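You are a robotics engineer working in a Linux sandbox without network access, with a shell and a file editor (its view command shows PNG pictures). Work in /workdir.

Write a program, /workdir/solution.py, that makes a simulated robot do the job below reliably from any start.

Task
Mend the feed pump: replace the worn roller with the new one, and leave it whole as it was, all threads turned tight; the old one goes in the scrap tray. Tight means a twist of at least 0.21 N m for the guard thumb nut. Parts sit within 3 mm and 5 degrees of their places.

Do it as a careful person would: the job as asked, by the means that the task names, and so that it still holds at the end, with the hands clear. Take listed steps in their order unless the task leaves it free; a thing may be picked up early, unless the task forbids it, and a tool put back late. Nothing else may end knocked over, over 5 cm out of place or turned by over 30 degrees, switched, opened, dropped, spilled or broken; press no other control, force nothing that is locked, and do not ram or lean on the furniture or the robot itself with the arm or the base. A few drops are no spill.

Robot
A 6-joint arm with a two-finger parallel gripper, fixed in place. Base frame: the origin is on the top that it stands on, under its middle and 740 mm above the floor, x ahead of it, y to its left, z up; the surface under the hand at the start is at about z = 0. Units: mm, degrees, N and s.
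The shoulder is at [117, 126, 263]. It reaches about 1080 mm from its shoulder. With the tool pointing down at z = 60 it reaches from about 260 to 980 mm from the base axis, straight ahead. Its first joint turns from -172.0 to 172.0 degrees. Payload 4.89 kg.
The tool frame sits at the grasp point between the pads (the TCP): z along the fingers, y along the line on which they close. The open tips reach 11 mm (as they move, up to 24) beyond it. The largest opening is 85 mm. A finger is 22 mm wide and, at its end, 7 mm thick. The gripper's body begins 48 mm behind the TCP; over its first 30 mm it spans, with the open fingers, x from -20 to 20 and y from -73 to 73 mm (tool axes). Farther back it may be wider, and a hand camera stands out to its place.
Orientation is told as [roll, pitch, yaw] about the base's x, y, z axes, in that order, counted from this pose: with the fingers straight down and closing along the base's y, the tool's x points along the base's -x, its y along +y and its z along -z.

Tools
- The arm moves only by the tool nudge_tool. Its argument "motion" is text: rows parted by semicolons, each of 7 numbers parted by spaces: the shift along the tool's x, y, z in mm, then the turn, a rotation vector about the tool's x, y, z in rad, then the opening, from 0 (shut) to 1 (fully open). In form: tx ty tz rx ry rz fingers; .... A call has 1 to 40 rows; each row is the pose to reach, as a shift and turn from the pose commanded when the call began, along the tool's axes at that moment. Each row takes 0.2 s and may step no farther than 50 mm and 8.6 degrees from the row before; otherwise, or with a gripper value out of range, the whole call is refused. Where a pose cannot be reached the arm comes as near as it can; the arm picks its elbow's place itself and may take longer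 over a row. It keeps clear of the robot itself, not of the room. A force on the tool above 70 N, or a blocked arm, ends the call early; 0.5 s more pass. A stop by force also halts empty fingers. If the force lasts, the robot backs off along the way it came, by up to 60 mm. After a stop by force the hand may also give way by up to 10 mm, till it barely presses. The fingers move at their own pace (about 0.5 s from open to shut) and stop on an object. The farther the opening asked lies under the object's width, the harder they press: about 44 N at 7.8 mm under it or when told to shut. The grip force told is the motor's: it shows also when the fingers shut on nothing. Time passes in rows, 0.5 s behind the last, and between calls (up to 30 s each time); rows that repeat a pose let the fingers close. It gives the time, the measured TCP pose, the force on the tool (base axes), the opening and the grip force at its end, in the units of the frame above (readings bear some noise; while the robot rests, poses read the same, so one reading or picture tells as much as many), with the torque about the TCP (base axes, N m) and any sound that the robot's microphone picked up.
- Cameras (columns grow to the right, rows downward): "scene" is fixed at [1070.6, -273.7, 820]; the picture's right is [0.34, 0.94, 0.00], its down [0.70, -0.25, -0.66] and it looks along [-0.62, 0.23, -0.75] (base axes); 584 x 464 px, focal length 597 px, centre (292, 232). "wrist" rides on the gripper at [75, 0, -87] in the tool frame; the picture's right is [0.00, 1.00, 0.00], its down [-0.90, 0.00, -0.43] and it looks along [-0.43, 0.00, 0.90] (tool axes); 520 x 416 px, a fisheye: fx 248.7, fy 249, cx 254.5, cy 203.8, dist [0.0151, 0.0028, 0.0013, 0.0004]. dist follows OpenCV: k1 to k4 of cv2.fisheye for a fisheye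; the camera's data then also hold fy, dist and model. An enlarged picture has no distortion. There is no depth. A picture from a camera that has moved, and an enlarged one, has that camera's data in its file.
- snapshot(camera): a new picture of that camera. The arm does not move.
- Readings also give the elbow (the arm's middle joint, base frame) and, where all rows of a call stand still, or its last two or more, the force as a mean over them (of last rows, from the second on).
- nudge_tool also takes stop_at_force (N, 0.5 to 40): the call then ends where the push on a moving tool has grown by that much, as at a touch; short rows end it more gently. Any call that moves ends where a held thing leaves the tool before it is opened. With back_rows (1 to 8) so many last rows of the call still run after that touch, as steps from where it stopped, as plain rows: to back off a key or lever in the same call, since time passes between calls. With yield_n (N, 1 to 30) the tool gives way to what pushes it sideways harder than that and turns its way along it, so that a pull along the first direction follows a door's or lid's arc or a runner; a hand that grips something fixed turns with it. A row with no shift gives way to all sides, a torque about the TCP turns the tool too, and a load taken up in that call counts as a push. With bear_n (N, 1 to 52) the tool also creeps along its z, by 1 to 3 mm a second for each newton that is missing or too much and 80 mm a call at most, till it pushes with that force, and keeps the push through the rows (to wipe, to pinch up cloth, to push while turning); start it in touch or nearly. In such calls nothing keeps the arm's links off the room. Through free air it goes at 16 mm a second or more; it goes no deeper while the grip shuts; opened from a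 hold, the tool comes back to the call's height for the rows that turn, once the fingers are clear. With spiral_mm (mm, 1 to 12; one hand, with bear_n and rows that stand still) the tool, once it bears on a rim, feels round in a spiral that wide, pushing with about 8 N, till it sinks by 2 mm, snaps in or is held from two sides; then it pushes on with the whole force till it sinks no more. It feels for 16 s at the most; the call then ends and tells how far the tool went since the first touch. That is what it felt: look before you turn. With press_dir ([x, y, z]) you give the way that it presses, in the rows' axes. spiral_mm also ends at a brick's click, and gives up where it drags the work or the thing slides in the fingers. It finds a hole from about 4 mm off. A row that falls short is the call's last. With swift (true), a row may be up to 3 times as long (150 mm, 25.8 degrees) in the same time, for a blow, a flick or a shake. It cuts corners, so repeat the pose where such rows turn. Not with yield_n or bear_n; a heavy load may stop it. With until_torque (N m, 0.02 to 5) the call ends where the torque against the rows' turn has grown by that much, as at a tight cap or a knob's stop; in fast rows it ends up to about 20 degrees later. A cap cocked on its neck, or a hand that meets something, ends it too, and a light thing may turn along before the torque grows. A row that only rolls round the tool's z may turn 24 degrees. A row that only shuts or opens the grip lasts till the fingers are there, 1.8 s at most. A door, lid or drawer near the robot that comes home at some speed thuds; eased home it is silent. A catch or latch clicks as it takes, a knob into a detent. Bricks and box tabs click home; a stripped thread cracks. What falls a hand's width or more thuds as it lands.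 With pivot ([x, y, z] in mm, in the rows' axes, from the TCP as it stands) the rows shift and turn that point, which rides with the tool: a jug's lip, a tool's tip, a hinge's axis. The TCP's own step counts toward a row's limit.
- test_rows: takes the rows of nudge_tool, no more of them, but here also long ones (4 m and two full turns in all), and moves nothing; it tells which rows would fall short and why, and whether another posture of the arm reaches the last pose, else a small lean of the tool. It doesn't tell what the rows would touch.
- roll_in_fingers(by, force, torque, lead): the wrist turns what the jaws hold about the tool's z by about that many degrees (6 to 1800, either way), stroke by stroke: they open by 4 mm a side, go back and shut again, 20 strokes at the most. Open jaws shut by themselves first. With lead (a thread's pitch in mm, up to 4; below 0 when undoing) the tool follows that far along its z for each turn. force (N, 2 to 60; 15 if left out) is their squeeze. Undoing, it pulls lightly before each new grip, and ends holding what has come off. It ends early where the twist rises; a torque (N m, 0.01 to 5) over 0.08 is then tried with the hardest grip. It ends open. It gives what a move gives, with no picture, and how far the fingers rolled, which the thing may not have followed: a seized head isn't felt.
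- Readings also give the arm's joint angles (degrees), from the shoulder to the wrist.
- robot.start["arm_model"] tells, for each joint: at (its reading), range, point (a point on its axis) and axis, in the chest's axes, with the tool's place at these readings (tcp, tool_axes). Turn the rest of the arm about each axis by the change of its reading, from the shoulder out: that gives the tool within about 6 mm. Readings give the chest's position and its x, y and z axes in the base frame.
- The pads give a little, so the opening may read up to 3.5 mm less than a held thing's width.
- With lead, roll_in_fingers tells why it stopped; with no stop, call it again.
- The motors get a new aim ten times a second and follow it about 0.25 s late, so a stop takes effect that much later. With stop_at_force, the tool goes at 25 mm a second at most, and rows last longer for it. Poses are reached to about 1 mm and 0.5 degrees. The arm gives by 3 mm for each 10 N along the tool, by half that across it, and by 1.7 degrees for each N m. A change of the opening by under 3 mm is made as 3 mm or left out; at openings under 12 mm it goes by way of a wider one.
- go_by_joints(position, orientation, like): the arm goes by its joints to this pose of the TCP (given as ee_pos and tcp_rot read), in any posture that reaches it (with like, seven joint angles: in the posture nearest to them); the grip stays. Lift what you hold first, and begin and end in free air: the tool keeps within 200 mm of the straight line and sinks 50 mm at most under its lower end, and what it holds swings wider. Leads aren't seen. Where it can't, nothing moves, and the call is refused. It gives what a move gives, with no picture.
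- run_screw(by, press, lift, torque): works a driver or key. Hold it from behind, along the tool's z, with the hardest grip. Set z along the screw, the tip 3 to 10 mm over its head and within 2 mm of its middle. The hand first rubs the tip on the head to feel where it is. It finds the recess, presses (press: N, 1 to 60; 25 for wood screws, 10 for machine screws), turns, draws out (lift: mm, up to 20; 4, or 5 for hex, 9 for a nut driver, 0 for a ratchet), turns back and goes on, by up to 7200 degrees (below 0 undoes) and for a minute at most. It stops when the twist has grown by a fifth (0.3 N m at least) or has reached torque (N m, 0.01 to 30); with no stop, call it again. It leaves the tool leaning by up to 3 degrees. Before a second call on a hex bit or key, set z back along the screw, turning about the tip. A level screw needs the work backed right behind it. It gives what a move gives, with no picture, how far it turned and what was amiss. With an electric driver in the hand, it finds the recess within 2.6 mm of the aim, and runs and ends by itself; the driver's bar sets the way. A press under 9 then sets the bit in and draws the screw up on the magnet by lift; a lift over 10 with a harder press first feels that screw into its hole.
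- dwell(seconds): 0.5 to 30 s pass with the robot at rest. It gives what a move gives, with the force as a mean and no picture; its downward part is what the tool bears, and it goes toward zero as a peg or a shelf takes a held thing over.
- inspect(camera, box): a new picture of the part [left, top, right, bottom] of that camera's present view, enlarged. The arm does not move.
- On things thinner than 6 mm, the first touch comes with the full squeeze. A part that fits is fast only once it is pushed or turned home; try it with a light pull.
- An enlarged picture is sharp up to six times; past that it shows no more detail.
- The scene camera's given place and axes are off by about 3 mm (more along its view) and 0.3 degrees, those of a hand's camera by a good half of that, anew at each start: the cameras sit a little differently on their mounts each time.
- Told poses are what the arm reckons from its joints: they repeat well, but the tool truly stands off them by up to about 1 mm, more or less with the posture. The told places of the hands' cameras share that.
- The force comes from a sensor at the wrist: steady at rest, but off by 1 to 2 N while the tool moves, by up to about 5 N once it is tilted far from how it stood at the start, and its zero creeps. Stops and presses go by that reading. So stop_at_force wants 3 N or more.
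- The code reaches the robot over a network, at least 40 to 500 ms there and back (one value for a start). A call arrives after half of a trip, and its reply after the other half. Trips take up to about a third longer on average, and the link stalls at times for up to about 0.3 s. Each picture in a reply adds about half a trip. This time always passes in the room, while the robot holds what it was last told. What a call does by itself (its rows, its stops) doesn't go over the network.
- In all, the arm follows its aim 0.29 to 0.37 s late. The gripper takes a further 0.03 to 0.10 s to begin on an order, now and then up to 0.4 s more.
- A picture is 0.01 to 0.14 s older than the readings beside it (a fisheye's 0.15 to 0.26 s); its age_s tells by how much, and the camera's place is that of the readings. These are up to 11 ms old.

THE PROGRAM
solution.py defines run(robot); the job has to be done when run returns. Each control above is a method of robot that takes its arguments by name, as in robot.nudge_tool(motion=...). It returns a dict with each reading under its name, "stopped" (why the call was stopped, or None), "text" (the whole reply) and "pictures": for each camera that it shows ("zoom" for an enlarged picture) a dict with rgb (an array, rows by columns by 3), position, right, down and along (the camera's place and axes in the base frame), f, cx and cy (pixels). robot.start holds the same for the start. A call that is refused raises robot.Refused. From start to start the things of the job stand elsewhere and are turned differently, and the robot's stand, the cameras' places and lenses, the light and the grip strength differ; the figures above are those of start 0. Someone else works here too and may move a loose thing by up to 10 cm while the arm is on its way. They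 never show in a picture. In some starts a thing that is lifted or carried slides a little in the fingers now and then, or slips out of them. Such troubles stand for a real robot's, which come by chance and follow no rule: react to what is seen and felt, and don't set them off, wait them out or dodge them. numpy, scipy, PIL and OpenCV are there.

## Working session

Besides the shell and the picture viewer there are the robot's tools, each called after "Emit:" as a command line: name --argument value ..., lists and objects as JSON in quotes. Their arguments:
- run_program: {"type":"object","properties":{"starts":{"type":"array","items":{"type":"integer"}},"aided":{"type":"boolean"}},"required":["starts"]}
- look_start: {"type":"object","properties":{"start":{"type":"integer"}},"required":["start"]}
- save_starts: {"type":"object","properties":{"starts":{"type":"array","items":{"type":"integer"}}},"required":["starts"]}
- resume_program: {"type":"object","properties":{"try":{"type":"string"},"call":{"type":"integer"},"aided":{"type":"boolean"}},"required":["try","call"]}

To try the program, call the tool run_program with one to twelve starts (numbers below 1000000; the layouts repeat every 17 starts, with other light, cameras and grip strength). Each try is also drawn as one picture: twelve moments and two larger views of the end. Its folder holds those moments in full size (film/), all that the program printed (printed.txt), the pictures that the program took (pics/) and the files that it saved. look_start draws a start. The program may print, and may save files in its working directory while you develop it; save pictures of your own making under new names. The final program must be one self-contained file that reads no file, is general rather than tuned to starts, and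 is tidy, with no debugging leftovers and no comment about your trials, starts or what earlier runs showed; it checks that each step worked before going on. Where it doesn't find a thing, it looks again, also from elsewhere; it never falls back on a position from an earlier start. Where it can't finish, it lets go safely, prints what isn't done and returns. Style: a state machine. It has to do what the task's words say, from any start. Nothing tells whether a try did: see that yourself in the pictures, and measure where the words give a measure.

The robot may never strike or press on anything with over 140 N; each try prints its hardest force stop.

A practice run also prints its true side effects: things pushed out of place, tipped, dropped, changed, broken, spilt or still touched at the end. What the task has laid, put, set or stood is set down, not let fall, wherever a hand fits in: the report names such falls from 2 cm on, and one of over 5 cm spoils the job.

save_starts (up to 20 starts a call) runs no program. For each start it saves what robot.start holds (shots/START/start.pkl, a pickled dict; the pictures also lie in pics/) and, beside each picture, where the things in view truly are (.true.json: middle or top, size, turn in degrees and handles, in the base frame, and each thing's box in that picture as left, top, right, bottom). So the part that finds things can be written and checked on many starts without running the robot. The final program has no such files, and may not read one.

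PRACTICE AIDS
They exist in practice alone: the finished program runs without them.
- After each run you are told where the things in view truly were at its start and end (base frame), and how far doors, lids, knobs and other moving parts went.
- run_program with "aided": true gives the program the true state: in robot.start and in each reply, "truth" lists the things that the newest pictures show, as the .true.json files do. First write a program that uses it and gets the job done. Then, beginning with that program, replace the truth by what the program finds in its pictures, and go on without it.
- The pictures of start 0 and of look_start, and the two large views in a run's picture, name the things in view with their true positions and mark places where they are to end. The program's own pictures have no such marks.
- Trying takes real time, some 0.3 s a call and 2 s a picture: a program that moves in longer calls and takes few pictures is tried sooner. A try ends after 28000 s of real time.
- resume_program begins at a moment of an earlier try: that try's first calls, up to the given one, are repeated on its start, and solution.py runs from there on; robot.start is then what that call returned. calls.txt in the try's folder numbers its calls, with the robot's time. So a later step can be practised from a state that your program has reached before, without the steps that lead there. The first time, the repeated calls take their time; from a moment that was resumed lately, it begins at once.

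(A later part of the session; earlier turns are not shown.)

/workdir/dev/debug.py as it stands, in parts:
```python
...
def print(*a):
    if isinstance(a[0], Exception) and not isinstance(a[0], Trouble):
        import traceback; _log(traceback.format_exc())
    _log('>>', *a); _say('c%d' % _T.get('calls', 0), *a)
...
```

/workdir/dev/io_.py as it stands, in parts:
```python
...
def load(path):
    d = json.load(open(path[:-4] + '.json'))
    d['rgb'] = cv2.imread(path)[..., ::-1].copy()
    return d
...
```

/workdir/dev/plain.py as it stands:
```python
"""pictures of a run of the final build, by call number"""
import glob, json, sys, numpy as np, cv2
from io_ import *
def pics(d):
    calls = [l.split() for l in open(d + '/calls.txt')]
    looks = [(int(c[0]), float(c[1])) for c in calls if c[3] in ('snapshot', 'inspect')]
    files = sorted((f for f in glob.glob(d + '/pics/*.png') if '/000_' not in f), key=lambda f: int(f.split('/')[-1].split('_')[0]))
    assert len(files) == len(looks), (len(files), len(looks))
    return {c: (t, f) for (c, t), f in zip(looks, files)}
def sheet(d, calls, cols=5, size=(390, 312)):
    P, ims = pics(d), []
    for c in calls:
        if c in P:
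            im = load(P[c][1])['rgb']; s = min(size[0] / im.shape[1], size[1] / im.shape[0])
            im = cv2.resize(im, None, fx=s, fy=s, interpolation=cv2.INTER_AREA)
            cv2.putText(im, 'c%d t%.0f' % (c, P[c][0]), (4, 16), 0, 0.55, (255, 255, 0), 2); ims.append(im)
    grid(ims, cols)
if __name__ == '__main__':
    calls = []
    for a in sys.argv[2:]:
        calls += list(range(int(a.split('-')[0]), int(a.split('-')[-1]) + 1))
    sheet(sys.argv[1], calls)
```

```bash
cd /workdir; cat src/g_job.py
```

```text
# ---------------------------------------------------------------- the job

PITCH = 1.25
THREAD = 8.0  # how high a nut sits over its seat at the start of the thread
TIGHT = 0.40  # N m, with a margin over what is asked
MOST_VISITS = 14  # of one state for one part


class Job(Worker):
    """The state machine. Each state does one step, checks it and returns the next state."""

    def __init__(self, robot):
        super().__init__(robot)
        self.to_remove = [*self.nuts, self.guard, self.spider, self.worn]
        self.to_fit = [self.new, self.spider, self.guard, *self.nuts]
        self.scene = View(robot.start["pictures"]["scene"], robot.start)
        self.guesses = cycle([self.arm.aim[:2, 3]])  # the places to survey, one after another
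        self.surveyed = False
        self.sought = None  # the thing that has to be found again

    # ---- finding

    def guess(self):
        """Rank the blue patches in the first pictures by how well the pump's outline fits them."""
        solids, trials = self.shape_of(self.pump), []
        turns = [quarter + more for quarter in (0, 90) for more in range(-10, 11, 5)]
        for view in (self.scene, self.arm.lens):
            for x, y, yaw in self.bench.blobs(view, self.pump, [], DECK_Z):
                trials.append(search([view], solids, spun(flat(x, y, 0, yaw), turns), 40, whole=True))
        trials.sort(key=lambda trial: -trial[1])
        self.guesses = cycle([m[:2, 3] for m, score in trials if score > 0.4] + [self.arm.aim[:2, 3]])
        return self.survey

    def survey(self):
        """Find the pump, the tray and the new roller, and map the free places."""
        views, missing = [self.scene], [self.pump, self.tray, self.new]
        for view in self.overviews(next(self.guesses)):
            views.append(view)
            missing = [thing for thing in missing if not self.spot(thing, view)]
            if len(views) > 3:
                self.bench.observe(views, self.known())
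                if not missing:
                    return self.calibrate
        print("not found yet:", ", ".join(thing.name for thing in missing))
        return self.survey

    def calibrate(self):
        """Look at the pump from three sides, which tells how the hand camera really sits."""
        arm, pump, solids = self.arm, self.pump, self.shape_of(self.pump)
        views = self.from_three_sides(pump, pump.pose, 14)
        near = search(views[:1], solids, [pump.pose], 8)[0]
        fit = Fit(views, solids, near, mount=arm.mount, reaches=(10, 8, 6, 4, 3, 2, 2))
        either_way = (fit.pose, fit.pose @ flat(0, 0, 0, 180))
        pump.pose = max(either_way, key=lambda m: Fit(views, solids, m, reaches=(2,)).match)
        if min(agreement([view], solids, pump.pose) for view in views) < GOOD_MATCH:
            return self.survey
        arm.mount, self.surveyed = fit.mount, True
        return self.choose

    def find_again(self):
        """Search for a thing that is not where it was: near there first, then all over the bench."""
        thing = self.pump if self.sought in self.parts and self.sought.fitted else self.sought
        loose, last = thing in self.parts, thing.pose[:3, 3]
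        for middle, under in ((last, self.pump), (self.pump.pose[:3, 3], self.tray)):
            for k, view in enumerate(self.overviews(middle)):
                if self.spot_fallen(thing, view) if loose else self.spot(thing, view):
                    self.bench.observe([view], self.known(), around=thing.pose[:3, 3])
                    return self.choose
                if loose and k == 2 and self.comb(thing, under):
                    seat = self.pump.pose @ thing.seat
                    if thing in self.nuts and apart(thing.pose, seat) < 3 and tilt_of(thing.pose) < 5:
                        thing.fitted, thing.lift = True, thing.pose[2, 3] - NUT_Z
                    return self.choose
        return self.find_again

    def tell_worn(self):
        """See which of the three rollers is the brown one."""
        arm, pump = self.arm, self.pump
        arm.through(self.way_to(pointing_down((*pump.pose[:2, 3], CARRY_Z), yaw_of(arm.aim))), 60)
        self.look_again(pump)
        view, warmth = self.close_up(pump, pump.pose), []
        for pin in PINS:
            face = [(*np.add(pin, polar(7, a)), SPIDER_Z) for a in range(0, 360, 20)]
            red, _, blue = np.median(view.read(view.rgb, view.project(apply(pump.pose, face))), axis=0)
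            warmth.append(math.log((red + 8) / (blue + 8)))
        *sound, worn = np.argsort(warmth)
        if warmth[worn] - warmth[sound[1]] < 0.15:
            raise Trouble("no roller looks worn")
        self.worn.seat = self.new.seat = flat(*PINS[worn], ROLLER_Z, PIN_ANGLES[worn])
        pump.solids = DRIVE + [s for k in sound for s in placed(NEW_ROLLER[:1], flat(*PINS[k], ROLLER_Z))]
        return self.choose

    # ---- what comes next

    def choose(self):
        """Pick the next step from what is still to do."""
        if not self.to_remove and not self.to_fit:
            return self.look_over
        part = self.part = (self.to_remove or self.to_fit)[0]
        if self.in_hand is not None:
            if part.fitted:
                return self.release
            if part is self.worn:
                return self.scrap
            return self.slip_on if not self.to_remove and self.held_plainly() else self.park
        if not part.fitted:
            return self.fetch
        if not self.to_remove:
            return self.screw_on if part in self.nuts else self.check_seat
        if part.seat is None:
            return self.tell_worn
        return self.unscrew if part in self.nuts else self.lift_off

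    def release(self):
        self.let_go()
        return self.choose

    # ---- taking apart

    def grip_nut(self, angle):
        """Take hold of the nut on its stud, with the wrist at this angle."""
        nut = self.part
        self.known()
        self.reach_for(nut, self.arm.with_wrist(nut.pose @ nut.plain_holds()[0], angle))
        self.take_hold(nut)

    def swing_back(self, axis, angle, z):
        """Rows that open the fingers, turn the wrist to an angle at a height, and shut them again."""
        arm, wide = self.arm, 38.0
        here = pointing_down((*axis, z), yaw_of(arm.aim))
        back = arm.leg(here, arm.with_wrist(here, angle))
        return [(here, 0), (here, wide)] + [(m, wide) for m in back + back[-1:]] + [(back[-1], 0)]

    def stroke(self, start, angle, roll=23.0):
        """Rows that turn a held nut till the wrist is at an angle, following its thread."""
        end = self.arm.with_wrist(start, angle)
        spin = self.arm.spin(start, end)
        return [(m, 0) for m in self.arm.leg(start, shifted(end, PITCH * spin / 360 * UP), spin=spin, roll=roll)]

    def unscrew(self):
        """Turn a nut off stroke by stroke; a light pull after each tells whether it is free."""
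        arm, nut = self.arm, self.part
        self.grip_nut(WRIST_LIMIT)
        axis, rows = arm.aim[:2, 3], []
        for _ in range(14):
            rows += self.stroke(rows[-1][0] if rows else arm.aim, -WRIST_LIMIT)
            level = rows[-1][0][2, 3]
            stopped = arm.follow(rows + [(shifted(rows[-1][0], 2.2 * UP), 0)] * 2)
            arm.check_grip(stopped)
            if stopped:
                break
            if arm.tool[2, 3] > level + 1.3:
                nut.fitted, nut.pose = False, None
                if not arm.feel(14 * UP, 9):
                    return self.park
                nut.fitted = True
            rows = self.swing_back(axis, WRIST_LIMIT, level)
        self.let_go()
        raise Trouble("the %s does not come off" % nut.name)

    def lift_off(self):
        """Draw the guard, the spider or the worn roller off its studs or pins."""
        part = self.part
        self.known()
        grasp = self.plan_grasp(part)
        if grasp is None:
            raise Trouble("the fingers cannot get at the %s" % part.name)
        self.reach_for(part, grasp)
        self.take_hold(part)
        part.fitted, part.pose, part.first_hold = False, None, yaw_of(np.linalg.inv(self.in_hand))
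        if self.arm.feel((part.travel + 4) * UP, 15):
            self.let_go()
            part.fitted = True
            raise Trouble("the %s sticks" % part.name)
        return self.choose

    def park(self):
        """Set the held part down, for later or to take it anew."""
        self.put_down()
        if self.part in self.to_remove and self.part is not self.worn and tilt_of(self.part.pose) < 1:
            self.to_remove.remove(self.part)
        return self.choose

    def scrap(self):
        """Set the worn roller down in the middle of the tray."""
        arm, part, tray = self.arm, self.part, self.tray
        tools = tray.pose @ np.array(spun(self.hanging(TRAY_Z), range(0, 360, 15)))
        place = self.roomiest(tools, part.opening, self.room(but=tray))
        if place is None:
            raise Trouble("the tray is out of reach")
        over_tray = np.linalg.inv(tray.pose) @ place
        arm.through(self.way_to(at_height(place, CARRY_Z)))
        self.look_again(tray, 14)
        arm.move(shifted(tray.pose @ over_tray, 40 * UP))
        self.look_again(tray)
        self.set_down(TRAY_Z)
        self.to_remove.remove(part)
        return self.choose

    # ---- putting together

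    def fetch(self):
        """Pick a loose part up."""
        part, grasp = self.part, self.plan_grasp(self.part)
        if grasp is None:
            return self.push_free
        self.reach_for(part, grasp)
        self.take_hold(part)
        raised, part.pose = part.lowest(part.pose) > 2, None
        if raised and self.arm.feel((part.travel + 4) * UP, 15):
            self.let_go()
            raise Missing(part)
        return self.choose

    def seat_for_tool(self, turned):
        """The tool pose that puts the held part on its seat, with the tool turned about this far on the pump."""
        part = self.part
        seat = self.pump.pose @ part.seat
        yaw = yaw_of(self.pump.pose) + turned
        if part.period:
            yaw -= wrap(yaw_of(pointing_down((0, 0, 0), yaw) @ self.in_hand) - yaw_of(seat), part.period)
        tool = pointing_down((0, 0, 0), yaw)
        return shifted(tool, seat[:3, 3] - (tool @ self.in_hand)[:3, 3])

    def above_seat(self):
        """How high the held part's foot is over its seat."""
        return (self.arm.tool @ self.in_hand)[2, 3] - self.part.seat[2, 3]

    def plan_fitting(self):
        """The tool's pose that fits the held part, turned as it was before if that can be."""
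        arm, part = self.arm, self.part
        seat = self.pump.pose @ part.seat
        if part in self.nuts:
            return arm.with_wrist(seat @ part.plain_holds()[0], -WRIST_LIMIT)
        holds = part.plain_holds(None if part.period else (0, 180))
        as_before = [part.period and abs(wrap(yaw_of(hold @ self.in_hand))) < 30 for hold in holds]
        tool = self.roomiest(seat @ holds, part.opening, self.room(wary=False), 100.0 * np.array(as_before, bool))
        if tool is None:
            raise Trouble("the fingers cannot get at the seat of the %s" % part.name)
        return tool

    def lower_onto_seat(self):
        """Lower the held part and ease it past its chamfers; tell whether it went on."""
        arm, part = self.arm, self.part
        home = THREAD + 2 if part in self.nuts else 2
        for twist, force in ((0, 5), (1.3, 6), (-2.6, 6)) if part.period else ((0, 5), (0, 9)):
            if twist:
                arm.follow([(arm.aim @ flat(0, 0, 0, twist), 0)])
            arm.feel(-(self.above_seat() + 3) * UP, force, step=3)
            if self.above_seat() > home:
                self.watch_held()
            if self.above_seat() < home:
                return True
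        return False

    def slip_on(self):
        """Put the held part over its pins or studs and lower it; if it won't go, take it anew."""
        arm, part = self.arm, self.part
        first = self.plan_fitting()
        turned = yaw_of(first) - yaw_of(self.pump.pose)
        arm.through(self.way_to(at_height(self.seat_for_tool(turned), max(CARRY_Z, first[2, 3] + part.travel + 14))))
        self.look_again(self.pump)
        arm.move(shifted(self.seat_for_tool(turned), (part.travel + 14) * UP))
        for offset in [(0, 0)] * 2 + [polar(1.6, a) for a in (0, 180, 90, 270)]:
            if not self.watch_held() or not self.held_plainly():
                return self.park
            self.look_again(self.pump, 4)
            arm.settle(shifted(self.seat_for_tool(turned), (*offset, part.travel + 4)))
            if self.lower_onto_seat():
                break
            arm.feel((part.travel + 5 - self.above_seat()) * UP, 15)
        else:
            return self.park
        part.fitted, part.lift = True, 0.0
        if part in self.nuts:
            return self.screw_on
        self.let_go()
        return self.check_seat

    def grip_anew(self):
        """Let go of the nut on its stud, turn the wrist back and take the nut by its middle."""
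        arm, nut = self.arm, self.part
        axis = (self.pump.pose @ nut.seat)[:2, 3]
        rows = self.swing_back(axis, -WRIST_LIMIT, NUT_Z + self.above_seat() + nut.grip_height)
        arm.follow([(arm.aim, rows[1][1])] + rows[1:])
        self.in_hand = pose((0, 0, nut.grip_height), DOWN)

    def screw_on(self):
        """Run the nut down its stud; turning it off the tool's axis would drag the pump."""
        arm, nut = self.arm, self.part
        if self.in_hand is None:
            self.grip_nut(-WRIST_LIMIT)
        elif abs(self.in_hand[0, 3]) > 1.5:
            self.grip_anew()
        arm.move(pointing_down(arm.aim[:3, 3] - 0.6 * UP, yaw_of(arm.aim)))
        for _ in range(12):
            if arm.follow(self.stroke(arm.aim, WRIST_LIMIT, 23 if self.above_seat() > 1.5 else 12), until_torque=0.12):
                return self.tighten
            self.grip_anew()
        self.let_go()
        raise Trouble("the %s does not take the thread" % nut.name)

    def tighten(self):
        """Turn the nut in small steps till the twist, read at rest, is enough."""
        arm, nut = self.arm, self.part
        arm.check_grip()
        if arm.wrist > WRIST_LIMIT - 50:
            arm.follow(self.swing_back(arm.aim[:2, 3], arm.wrist - 90, arm.aim[2, 3]))
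        for _ in range(16):
            step = 6 if arm.twist < TIGHT - 0.2 else 3
            arm.follow([(pose(arm.aim[:3, 3], turn("z", -step) @ arm.aim[:3, :3]), 0)])
            if arm.twist >= TIGHT:
                print("the %s is tight: %.2f N m" % (nut.name, arm.twist))
                self.let_go()
                return self.check_seat
        arm.follow(self.swing_back(arm.aim[:2, 3], -WRIST_LIMIT, arm.aim[2, 3]))
        return self.screw_on

    def check_seat(self):
        """See that the part lies on its seat; if it sits too high, it comes off again."""
        part = self.part
        seat = self.pump.pose @ part.seat
        view = self.close_up(part, seat)
        fit = Fit([view], part.solids, search([view], part.solids, [seat], 10, along=UP)[0],
                  (0.7, 0.7, 2, 0, 0, 3 if part.period else 0), reaches=(6, 4, 3, 2))
        if fit.match < 0.5:
            part.fitted, part.pose, part.lift = False, seat, 0.0
            raise Missing(part)
        part.lift = max(fit.pose[2, 3] - seat[2, 3], 0)
        if part.lift > 2.5:
            self.to_remove.append(part)
            raise Trouble("the %s sits too high" % part.name)
        self.to_fit.remove(part)
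        return self.choose

    def look_over(self):
        """Go over the work once more: the pump is whole, and the worn roller lies in the tray."""
        worn = self.worn
        for thing in (self.pump, self.tray):
            self.hover_over(thing.pose, CLEAR_Z, self.arm.wrist)
            self.look_again(thing)
        if not self.measure(worn, self.close_up(worn, worn.pose), worn.pose, 8) and not self.comb(worn, self.tray):
            self.to_remove.append(worn)
            raise Missing(worn)
        return self.finish

    def finish(self):
        self.withdraw()
        print("The pump is mended.")
        return None

    # ---- when a step fails

    def retrieve(self):
        """Look for a part that has left the fingers."""
        arm, part = self.arm, self.part
        part.fitted, part.pose, self.in_hand = False, arm.tool @ self.in_hand, None
        arm.grip(part.opening - 2)
        arm.rise(CARRY_Z)
        self.sought = part
        return self.find_again

    def push_free(self):
        """Push a part that the fingers cannot get round to a place with more room."""
        arm, part = self.arm, self.part
        tool, shift = self.plan_push(part)
        arm.through(self.way_to(shifted(tool, 40 * UP)), PUSH_OPENING)
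        if not arm.feel(-40 * UP, 5):
            arm.feel(shift, 8)
            part.pose = shifted(part.pose, shift)
        arm.move(shifted(arm.aim, 40 * UP))
        self.sought = part
        return self.find_again

    def give_up(self):
        """Put down what is held, take the hand clear and tell what is left to do."""
        for step in (self.put_aside, self.let_go_below, self.withdraw):
            try:
                step()
            except Exception as trouble:
                print(trouble)
        for part in self.to_remove:
            print("NOT DONE: the %s is not %s" % (part.name, "in the tray" if part is self.worn else "taken off"))
        for part in self.to_fit:
            print("NOT DONE: the %s is not fitted" % part.name)
        return None

    def put_aside(self):
        if self.in_hand is not None and not self.part.fitted:
            self.put_down()

    def let_go_below(self):
        """Lower what is still held onto whatever is under it, and let go."""
        if self.in_hand is not None:
            self.arm.feel(-self.arm.aim[2, 3] * UP, 4)
            self.let_go()

    def withdraw(self):
        self.arm.rise(CLEAR_Z)

    def run(self):
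        state, visits = self.guess, Counter()
        while state:
            visits[state, self.part] += 1
            if visits[state, self.part] > MOST_VISITS * (10 if state == self.choose else 1):
                state = self.give_up
            try:
                state = state()
            except Dropped:
                print("the %s has left the fingers" % self.part.name)
                state = self.retrieve
            except Missing as trouble:
                print(trouble)
                self.sought, state = trouble.thing, self.find_again
            except Exception as trouble:
                print(trouble)
                state = self.choose if self.surveyed else self.survey


def run(robot):
    Job(robot).run()
```

```bash
cd /workdir; sed -n 165,202p runs/046_start3103/calls.txt | tr '\n' ';'; cd dev; python3 plain.py ../runs/046_start3103 178-209
```

```text
165 297.8 s inspect;166 298.1 s test_rows;167 301.1 s nudge_tool;168 301.2 s snapshot;169 301.5 s inspect;170 303.6 s nudge_tool;171 303.7 s inspect;172 305.1 s nudge_tool;173 306.6 s nudge_tool;174 307.8 s nudge_tool;175 308.0 s test_rows;176 311.4 s nudge_tool;177 311.5 s inspect;178 313.1 s nudge_tool;179 313.2 s inspect;180 313.6 s inspect;181 315.0 s nudge_tool;182 318.1 s nudge_tool;183 319.3 s nudge_tool;184 320.5 s nudge_tool;185 320.6 s inspect;186 320.9 s test_rows;187 323.1 s nudge_tool;188 323.2 s snapshot;189 323.5 s inspect;190 325.7 s nudge_tool;191 325.9 s inspect;192 327.2 s nudge_tool;193 328.8 s nudge_tool;194 329.9 s nudge_tool;195 333.1 s nudge_tool;196 334.1 s nudge_tool;197 335.4 s nudge_tool;198 336.6 s nudge_tool;199 336.8 s test_rows;200 340.1 s nudge_tool;201 340.2 s snapshot;202 340.6 s inspect;
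```

View /tmp/m.png

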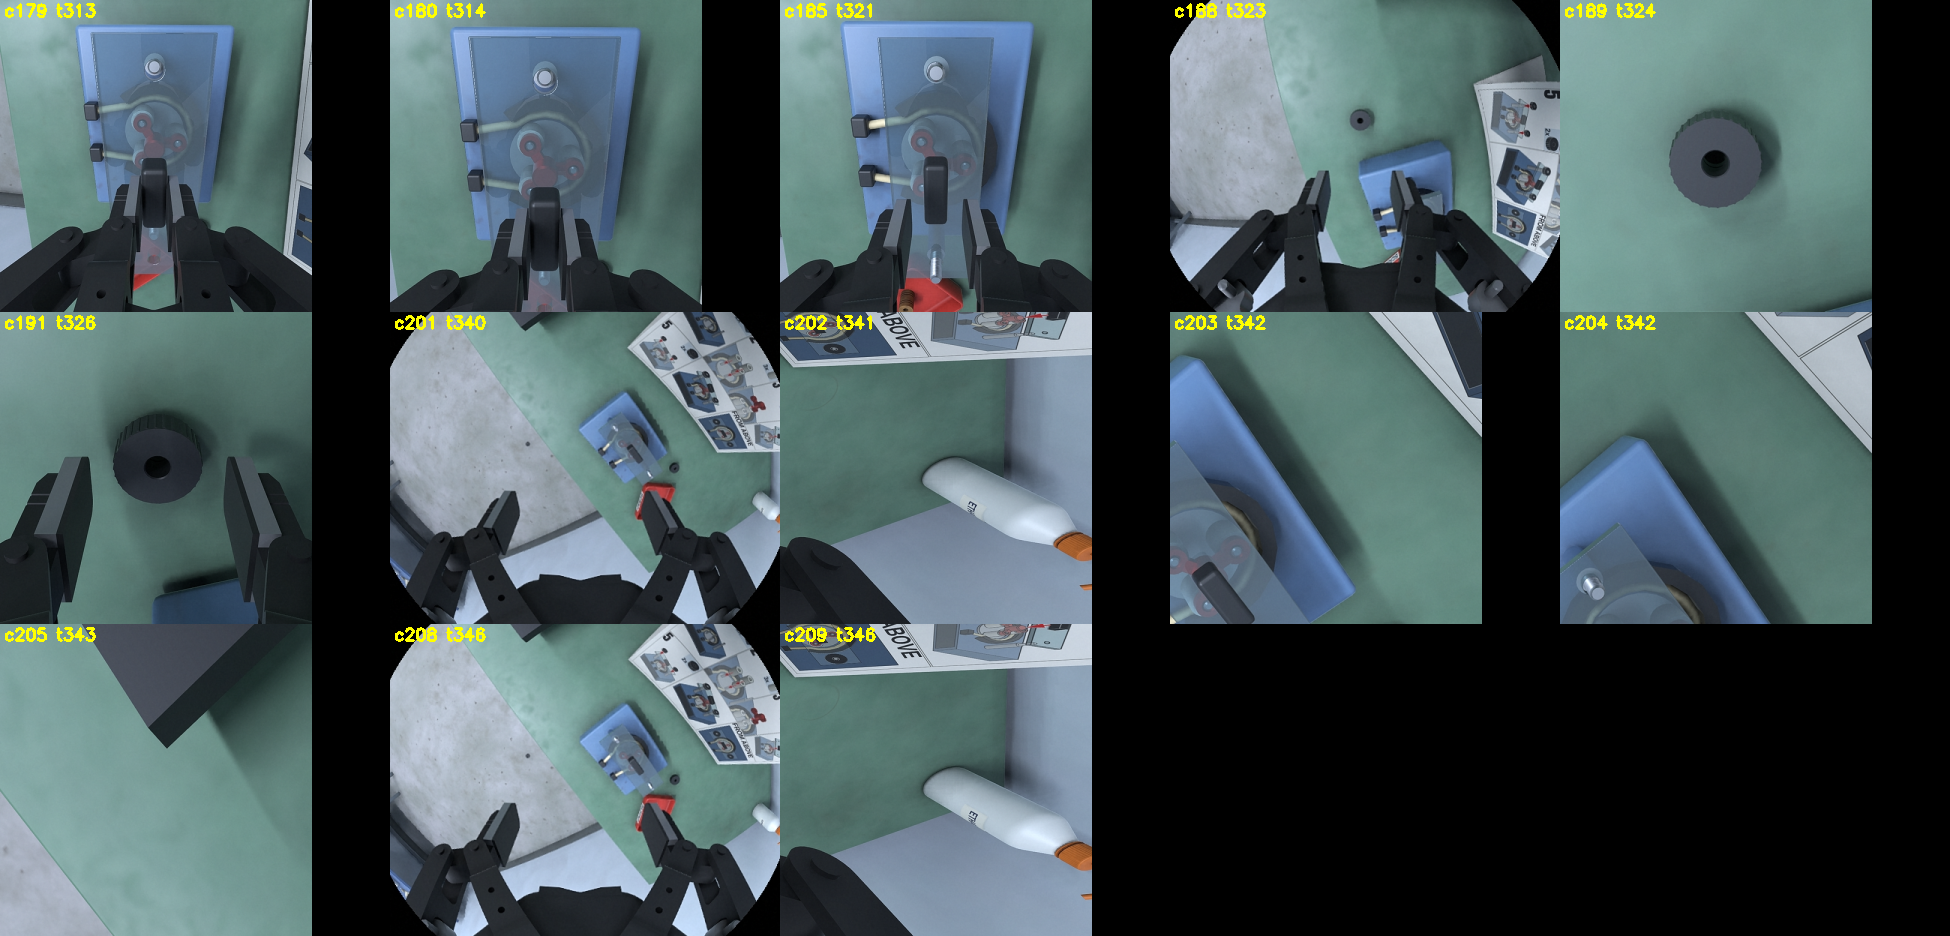

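```bash
cd /workdir; awk '$2>590 && $2<680' runs/046_start3103/calls.txt | tr '\n' ';'; echo; cat src/e_arm.py
```

```text
380 596.8 s test_rows;381 600.7 s nudge_tool;382 600.9 s snapshot;383 601.2 s inspect;384 601.8 s inspect;385 602.5 s inspect;386 603.5 s test_rows;387 605.0 s nudge_tool;388 605.2 s snapshot;389 605.5 s inspect;390 606.4 s inspect;391 607.2 s inspect;392 608.1 s test_rows;393 609.9 s nudge_tool;394 610.0 s snapshot;395 610.4 s inspect;396 611.2 s inspect;397 612.2 s inspect;398 613.3 s test_rows;399 614.8 s nudge_tool;400 614.9 s snapshot;401 615.3 s inspect;402 616.3 s inspect;403 617.2 s inspect;404 618.0 s test_rows;405 619.6 s nudge_tool;406 619.7 s snapshot;407 620.1 s inspect;408 621.1 s inspect;409 622.0 s inspect;410 623.0 s test_rows;411 625.2 s nudge_tool;412 625.3 s snapshot;413 625.6 s inspect;414 626.6 s inspect;415 627.5 s inspect;416 630.0 s nudge_tool;417 630.1 s inspect;418 632.7 s nudge_tool;419 632.8 s inspect;420 635.1 s nudge_tool;421 635.2 s inspect;422 640.6 s test_rows;423 645.4 s nudge_tool;424 645.5 s snapshot;425 645.8 s inspect;426 646.7 s inspect;427 647.4 s inspect;428 648.0 s test_rows;429 650.0 s nudge_tool;430 650.1 s snapshot;431 650.5 s inspect;432 651.4 s inspect;433 652.0 s inspect;434 652.7 s inspect;435 653.6 s test_rows;436 655.4 s nudge_tool;437 655.5 s snapshot;438 655.9 s inspect;439 656.8 s inspect;440 657.6 s inspect;441 658.4 s test_rows;442 660.2 s nudge_tool;443 660.3 s snapshot;444 660.7 s inspect;445 661.6 s inspect;446 662.6 s inspect;447 663.4 s inspect;448 664.4 s test_rows;449 665.6 s nudge_tool;450 665.9 s snapshot;451 666.2 s inspect;452 667.2 s inspect;453 668.2 s inspect;454 669.1 s inspect;455 670.0 s test_rows;456 671.6 s nudge_tool;457 671.7 s snapshot;458 672.0 s inspect;459 672.9 s inspect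;460 673.8 s inspect;461 676.2 s nudge_tool;462 676.4 s inspect;463 678.9 s nudge_tool;464 679.0 s inspect;
# ---------------------------------------------------------------- the arm

class Dropped(Trouble):
    """The held part has left the fingers."""


WRIST_LIMIT = 162.0
UPPER_ARM, FOREARM = 425.0, 392.0
ROWS_PER_CALL = 40


class Arm:
    """Moves the tool along rows of absolute poses and takes the pictures."""

    def __init__(self, robot):
        self.robot, self.reading = robot, robot.start
        self.aim = self.tool
        self.opening = min(self.width, FULL_OPENING)
        self.mount = np.zeros(6)
        picture = robot.start["pictures"]["wrist"]
        self.socket = apply(np.linalg.inv(self.tool), picture["position"])
        self.lens = View(picture, robot.start, self.socket)
        model = robot.start["arm_model"]
        self.shoulder = np.add(robot.start["chest position"], model["point"][0])
        self.foot = self.shoulder[:2]
        self.elbow_room = 130.0  # how far the elbow may go behind the first joint, where a wall can stand
        self.sidestep = float(np.dot(model["axis"][1], np.subtract(model["tcp"], model["point"][0])))
        self.wrist_zero = self.wrist - self.swing(self.tool) + yaw_of(self.tool)

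    @property
    def tool(self):
        return tool_pose(self.reading)

    @property
    def wrist(self):
        return self.reading["joint angles"][-1]

    @property
    def twist(self):
        return self.reading["ft_torque"][2]

    @property
    def width(self):
        return self.reading["gripper_width"]

    # ---- what a pose, or each of several, asks of the arm

    def swing(self, m):
        """The angle of the first joint."""
        out = m[..., :2, 3] - 240 * m[..., :2, 2] - self.foot
        aside = np.clip(self.sidestep / np.linalg.norm(out, axis=-1), -1, 1)
        return np.degrees(np.arctan2(out[..., 1], out[..., 0]) - np.arcsin(aside))

    def wrist_at(self, m):
        """The angle of the last joint."""
        return wrap(self.swing(m) - np.degrees(np.arctan2(-m[..., 0, 1], m[..., 1, 1])) + self.wrist_zero)

    def wrist_joints(self, m):
        """The middles of the wrist's housings, from the tool to the forearm, and the way that the arm points."""
        angle = np.radians(self.swing(m))
        across = np.stack([-np.sin(angle), np.cos(angle), 0 * angle], axis=-1)
        link = np.cross(across, m[..., :3, 2])
        second = m[..., :3, 3] - 242 * m[..., :3, 2]
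        first = second + 100 * link / np.linalg.norm(link, axis=-1, keepdims=True)
        return np.stack([second, first, first - 127 * across], axis=-2), np.cross(across, UP)

    def wrist_room(self, room, m):
        """The room beside the housings of the wrist's joints."""
        return room.beside(self.wrist_joints(m)[0] - 55 * UP) - 50

    def unfolding(self, m):
        """The shift away from the base that it takes to keep the elbow from going too far back."""
        joints, ahead = self.wrist_joints(m)
        wrist = joints[..., 1, :] - self.shoulder
        under_elbow = math.sqrt(UPPER_ARM ** 2 - self.elbow_room ** 2) - wrist[..., 2]
        least = np.sqrt(np.maximum(FOREARM ** 2 - under_elbow ** 2, 0)) - self.elbow_room
        return ahead * np.maximum(least - (wrist * ahead).sum(axis=-1), 0)[..., None]

    def strain(self, m):
        """A cost that grows as the arm folds up tightly or has to turn its wrist far."""
        out = np.linalg.norm(m[..., :2, 3] - 200 * m[..., :2, 2] - self.foot, axis=-1)
        wrist = self.wrist_at(m)
        return (np.maximum(305 - 0.4 * np.maximum(m[..., 2, 3] - 30, 0) - out, 0) * 4 + np.maximum(out - 800, 0) / 2
                + np.linalg.norm(self.unfolding(m), axis=-1) * 2
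                + np.abs(wrist - self.wrist) / 50 + np.maximum(np.abs(wrist) - WRIST_LIMIT, 0) * 10)

    def with_wrist(self, m, angle):
        """The same place, with the last joint at this angle."""
        return pose(m[:3, 3], turn("z", self.wrist_at(m) - angle) @ m[:3, :3])

    # ---- ways

    def spin(self, a, b):
        """The turn about the vertical from one pose to another, the way that the last joint can go."""
        short = wrap(yaw_of(b) - yaw_of(a))
        return short + 360 * round((self.wrist_at(a) - self.wrist_at(b) - short) / 360)

    def leg(self, a, b, step=48.0, spin=None, roll=23.0):
        """Poses along the straight way from a to b."""
        spin = self.spin(a, b) if spin is None else spin
        way = b[:3, 3] - a[:3, 3]
        lean = Rotation.from_matrix(a[:3, :3].T @ turn("z", -spin) @ b[:3, :3]).as_rotvec()
        leaning = math.degrees(np.linalg.norm(lean))
        rolls_only = leaning < 0.01 and np.linalg.norm(way[:2]) < 0.01 and abs(way[2]) < 2 and tilt_of(a) > 179.99
        count = max(1, math.ceil(np.linalg.norm(way) / step),
                    math.ceil(abs(spin) / roll if rolls_only else (abs(spin) + leaning) / 8.4))
        return [pose(a[:3, 3] + way * t, turn("z", spin * t) @ a[:3, :3] @ Rotation.from_rotvec(lean * t).as_matrix())
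                for t in np.arange(1, count + 1) / count]

    def route(self, target, height):
        """Poses that go up to a height, across and down to the target, as near the base as the elbow allows."""
        poses = [self.aim]
        if poses[-1][2, 3] < height - 1:
            poses += self.leg(poses[-1], at_height(poses[-1], height), spin=0)
            poses += poses[-1:]
        over = at_height(target, max(height, target[2, 3]))
        spin = self.spin(poses[-1], over)
        on_the_way = 8.0 * max(1, math.ceil(np.linalg.norm(over[:3, 3] - poses[-1][:3, 3]) / 48))
        if abs(spin) > on_the_way + 20 and tilt_of(poses[-1]) > 178:
            level = pointing_down(poses[-1][:3, 3], yaw_of(poses[-1]))
            first = math.copysign(abs(spin) - on_the_way, spin)
            if abs(self.wrist_at(level) - first) < WRIST_LIMIT:
                poses += self.leg(poses[-1], level, spin=0)
                poses += self.leg(level, pointing_down(level[:3, 3], yaw_of(level) + first), spin=first)
        poses += self.leg(poses[-1], over)
        if target[2, 3] < over[2, 3] - 1:
            poses += poses[-1:] + self.leg(over, target, spin=0)
        way = [self.aim]
        for m in poses[1:]:
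            way += self.leg(way[-1], shifted(m, self.unfolding(m)), 49, wrap(yaw_of(m) - yaw_of(way[-1])))
        return way[1:]

    def motion(self, rows):
        """Rows of (pose, opening) as the text that the robot takes."""
        lines, last = [], np.zeros(3)
        for m, opening in rows:
            move = np.linalg.inv(self.aim) @ m
            vector = Rotation.from_matrix(move[:3, :3]).as_rotvec()
            if np.linalg.norm(vector - last) > math.pi:
                vector *= 1 - 2 * math.pi / np.linalg.norm(vector)
            last = vector
            lines.append(" ".join("%.5f" % v for v in (*move[:3, 3], *vector, opening / FULL_OPENING)))
        return "; ".join(lines)

    def reaches(self, poses):
        """Tell, without moving, whether the arm can go through these poses."""
        rows = [(m, self.opening) for m in poses[::-math.ceil(len(poses) / ROWS_PER_CALL)][::-1]]
        return "fall short" not in self.robot.test_rows(motion=self.motion(rows))["text"]

    # ---- moving

    def follow(self, rows, **options):
        """Run rows of (pose, opening); tell why they were stopped, if they were."""
        for first in range(0, len(rows), ROWS_PER_CALL):
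            batch = rows[first:first + ROWS_PER_CALL]
            self.reading = self.robot.nudge_tool(motion=self.motion(batch), **options)
            stopped = self.reading["stopped"] or ("out of reach" if "out of reach" in self.reading["text"] else None)
            if stopped:
                self._stopped_on(batch, stopped)
                return stopped
            self.aim, self.opening = batch[-1]
        return None

    def _stopped_on(self, batch, reason):
        """Work out the pose that is commanded after a stop."""
        way = batch[-1][0][:3, 3] - self.aim[:3, 3]
        if "on the row's line" in reason and np.linalg.norm(way) > 0.1:
            way /= np.linalg.norm(way)
            self.aim = shifted(self.aim, way * np.dot(self.tool[:3, 3] - self.aim[:3, 3], way))
        else:
            self.aim = self.tool
        self.opening = min(batch[::-1], key=lambda row: np.abs(row[0] - self.aim).sum())[1]

    def check_grip(self, stopped=None):
        if self.opening == 0 and stopped and "as much as was asked" not in stopped:
            self.grip(0)
        if self.opening == 0 and self.width < 9:
            raise Dropped("the fingers are shut on nothing, or on a bare pin")

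    def through(self, poses, opening=None):
        """Move through free air; it is trouble if the arm does not get there."""
        opening = self.opening if opening is None else opening
        stopped = self.follow([(m, opening) for m in poses + poses[-1:]])
        self.check_grip(stopped)
        if stopped and "upper arm" in stopped:
            self.elbow_room = max(self.elbow_room - 50, 30)
        if stopped:
            raise Trouble("the arm did not get there (%s)" % stopped)
        if np.linalg.norm(self.reading["contact_force"]) < 3:
            self._reckon_aim()

    def _reckon_aim(self):
        """A free tool stands at the commanded pose, within the joints' play: keep the aim that near."""
        tool, play = self.tool, np.radians([0.35, 0.35, 0.25])
        twist = np.clip(Rotation.from_matrix(self.aim[:3, :3] @ tool[:3, :3].T).as_rotvec(), -play, play)
        self.aim = pose(tool[:3, 3] + np.clip((self.aim - tool)[:3, 3], -0.8, 0.8),
                        Rotation.from_rotvec(twist).as_matrix() @ tool[:3, :3])

    def move(self, target, opening=None):
        self.through(self.leg(self.aim, target), opening)

    def rise(self, height, opening=None):
        self.through(self.route(at_height(self.aim, max(self.aim[2, 3], height)), height), opening)

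    def settle(self, target):
        """Go to a pose close by, and take out most of what the joints' play leaves of the error."""
        self.move(target)
        for _ in range(2):
            error = (target - self.tool)[:3, 3] * (1, 1, 0)
            if np.linalg.norm(error) > 0.8:
                self.move(pose(self.aim[:3, 3] + 0.7 * error, target[:3, :3]))

    def feel(self, shift, force, step=5.0):
        """Go straight on till the push has grown by this force; tell whether it did."""
        rows = [(m, self.opening) for m in self.leg(self.aim, shifted(self.aim, shift), step, spin=0)]
        stopped = self.follow(rows, stop_at_force=force)
        self.check_grip(stopped)
        return bool(stopped)

    def grip(self, opening):
        self.follow([(self.aim, opening)])
        self.opening = opening

    # ---- pictures

    def snapshot(self):
        reply = self.robot.snapshot(camera="wrist")
        return View(reply["pictures"]["wrist"], self.reading, self.socket, self.mount)

    def close_up(self, points, margin):
        """An enlarged picture of these points from the hand camera."""
        lens = self.lens
        points = apply(lens.tool @ np.linalg.inv(self.tool), points)
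        pixels = lens.project(points)
        low, high = pixels.min(axis=0), pixels.max(axis=0)
        scale = lens.pixels_per_mm(points.mean(axis=0))
        half = np.clip((high - low).max() / 2 + margin * scale, max(45, 50 * scale), 150)
        middle = np.clip((low + high) / 2, half, (lens.width - half, lens.height - half))
        reply = self.robot.inspect(camera="wrist", box=[int(v) for v in (*(middle - half), *(middle + half))])
        return View(reply["pictures"]["zoom"], self.reading, self.socket, self.mount)
```

```bash
cd /workdir/dev; python3 - <<'E'
import plain, json, numpy as np
d='../runs/046_start3103'
P=plain.pics(d)
last=None
for c,(t,f) in P.items():
    if 335<t<760:
        j=json.load(open(f[:-4]+'.json'))
        p=np.round(j['position']).astype(int).tolist()
        if p!=last: print(c,t,p,f.split('/')[-1])
        last=p
E
```

```text
201 340.2 [307, -183, 466] 235_wrist.png
202 340.6 [307, -184, 466] 236_zoom.png
208 345.5 [306, -186, 466] 242_wrist.png
215 351.1 [404, -166, 466] 249_wrist.png
221 356.8 [412, -144, 337] 255_zoom.png
223 359.4 [507, -98, 287] 258_zoom.png
225 361.8 [554, -194, 287] 260_zoom.png
228 396.1 [374, -22, 466] 264_wrist.png
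235 400.9 [461, -124, 466] 271_wrist.png
242 406.9 [305, -185, 466] 278_wrist.png
249 412.5 [384, -101, 466] 285_wrist.png
250 412.9 [383, -101, 466] 286_zoom.png
255 416.9 [298, -202, 466] 292_wrist.png
261 422.1 [564, -185, 466] 298_wrist.png
266 426.6 [653, -173, 336] 303_zoom.png
268 429.2 [737, -106, 286] 305_zoom.png
270 431.6 [803, -188, 287] 307_zoom.png
273 441.7 [369, 66, 466] 311_wrist.png
280 446.9 [576, -42, 466] 318_wrist.png
287 452.1 [452, -186, 466] 325_wrist.png
288 452.5 [453, -186, 466] 326_zoom.png
293 456.8 [307, -184, 466] 331_wrist.png
300 462.0 [306, -185, 466] 339_wrist.png
307 467.4 [404, -167, 466] 346_wrist.png
312 472.1 [412, -145, 337] 351_zoom.png
314 474.7 [508, -98, 286] 353_zoom.png
316 477.1 [555, -194, 286] 355_zoom.png
319 511.4 [374, -23, 466] 359_wrist.png
325 515.5 [461, -124, 466] 365_wrist.png
331 520.1 [306, -185, 466] 371_wrist.png
338 525.7 [384, -101, 466] 378_wrist.png
344 530.2 [298, -201, 466] 384_wrist.png
351 542.6 [283, -177, 330] 392_wrist.png
355 545.1 [308, -183, 468] 396_wrist.png
356 545.5 [308, -183, 467] 397_zoom.png
357 546.4 [308, -183, 468] 398_zoom.png
358 547.3 [308, -183, 467] 399_zoom.png
362 550.4 [306, -184, 467] 403_wrist.png
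369 556.0 [405, -165, 467] 410_wrist.png
375 561.6 [412, -145, 337] 416_zoom.png
377 564.2 [507, -98, 287] 418_zoom.png
379 566.6 [554, -194, 287] 421_zoom.png
382 600.9 [375, -23, 467] 425_wrist.png
388 605.2 [462, -125, 467] 431_wrist.png
389 605.5 [462, -124, 467] 432_zoom.png
394 610.0 [306, -186, 467] 437_wrist.png
400 614.9 [385, -101, 466] 443_wrist.png
401 615.3 [385, -102, 466] 444_zoom.png
406 619.7 [298, -202, 467] 449_wrist.png
412 625.3 [565, -185, 466] 455_wrist.png
417 630.1 [653, -173, 336] 461_zoom.png
419 632.8 [736, -106, 286] 463_zoom.png
421 635.2 [803, -189, 286] 465_zoom.png
424 645.5 [369, 66, 467] 468_wrist.png
426 646.7 [370, 66, 467] 470_zoom.png
430 650.1 [577, -42, 466] 474_wrist.png
437 655.5 [453, -186, 467] 481_wrist.png
443 660.3 [307, -184, 468] 487_wrist.png
444 660.7 [308, -184, 468] 488_zoom.png
445 661.6 [308, -184, 467] 489_zoom.png
446 662.6 [308, -184, 468] 490_zoom.png
447 663.4 [308, -184, 467] 491_zoom.png
450 665.9 [306, -185, 467] 495_wrist.png
457 671.7 [405, -166, 467] 502_wrist.png
462 676.4 [413, -145, 337] 507_zoom.png
464 679.0 [508, -98, 286] 509_zoom.png
466 681.4 [554, -194, 286] 511_zoom.png
469 715.7 [374, -22, 467] 515_wrist.png
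476 720.7 [462, -125, 466] 522_wrist.png
477 721.1 [462, -124, 466] 523_zoom.png
478 722.0 [461, -124, 466] 524_zoom.png
483 726.5 [306, -186, 466] 529_wrist.png
484 726.8 [306, -186, 467] 530_zoom.png
490 732.0 [385, -102, 467] 536_wrist.png
496 736.4 [298, -202, 467] 542_wrist.png
502 741.5 [565, -186, 466] 548_wrist.png
507 746.2 [653, -172, 336] 553_zoom.png
509 748.9 [736, -105, 286] 555_zoom.png
511 751.3 [803, -189, 286] 558_zoom.png
```

```bash
cd /workdir; sed -n 343,356p runs/046_start3103/calls.txt | tr '\n' ';'; cd dev; python3 plain.py ../runs/046_start3103 338-356
```

```text
343 530.0 s nudge_tool;344 530.2 s snapshot;345 530.5 s inspect;346 531.5 s inspect;347 532.5 s inspect;348 537.2 s nudge_tool;349 537.5 s test_rows;350 542.5 s nudge_tool;351 542.6 s snapshot;352 542.8 s inspect;353 543.0 s test_rows;354 545.0 s nudge_tool;355 545.1 s snapshot;356 545.5 s inspect;
```

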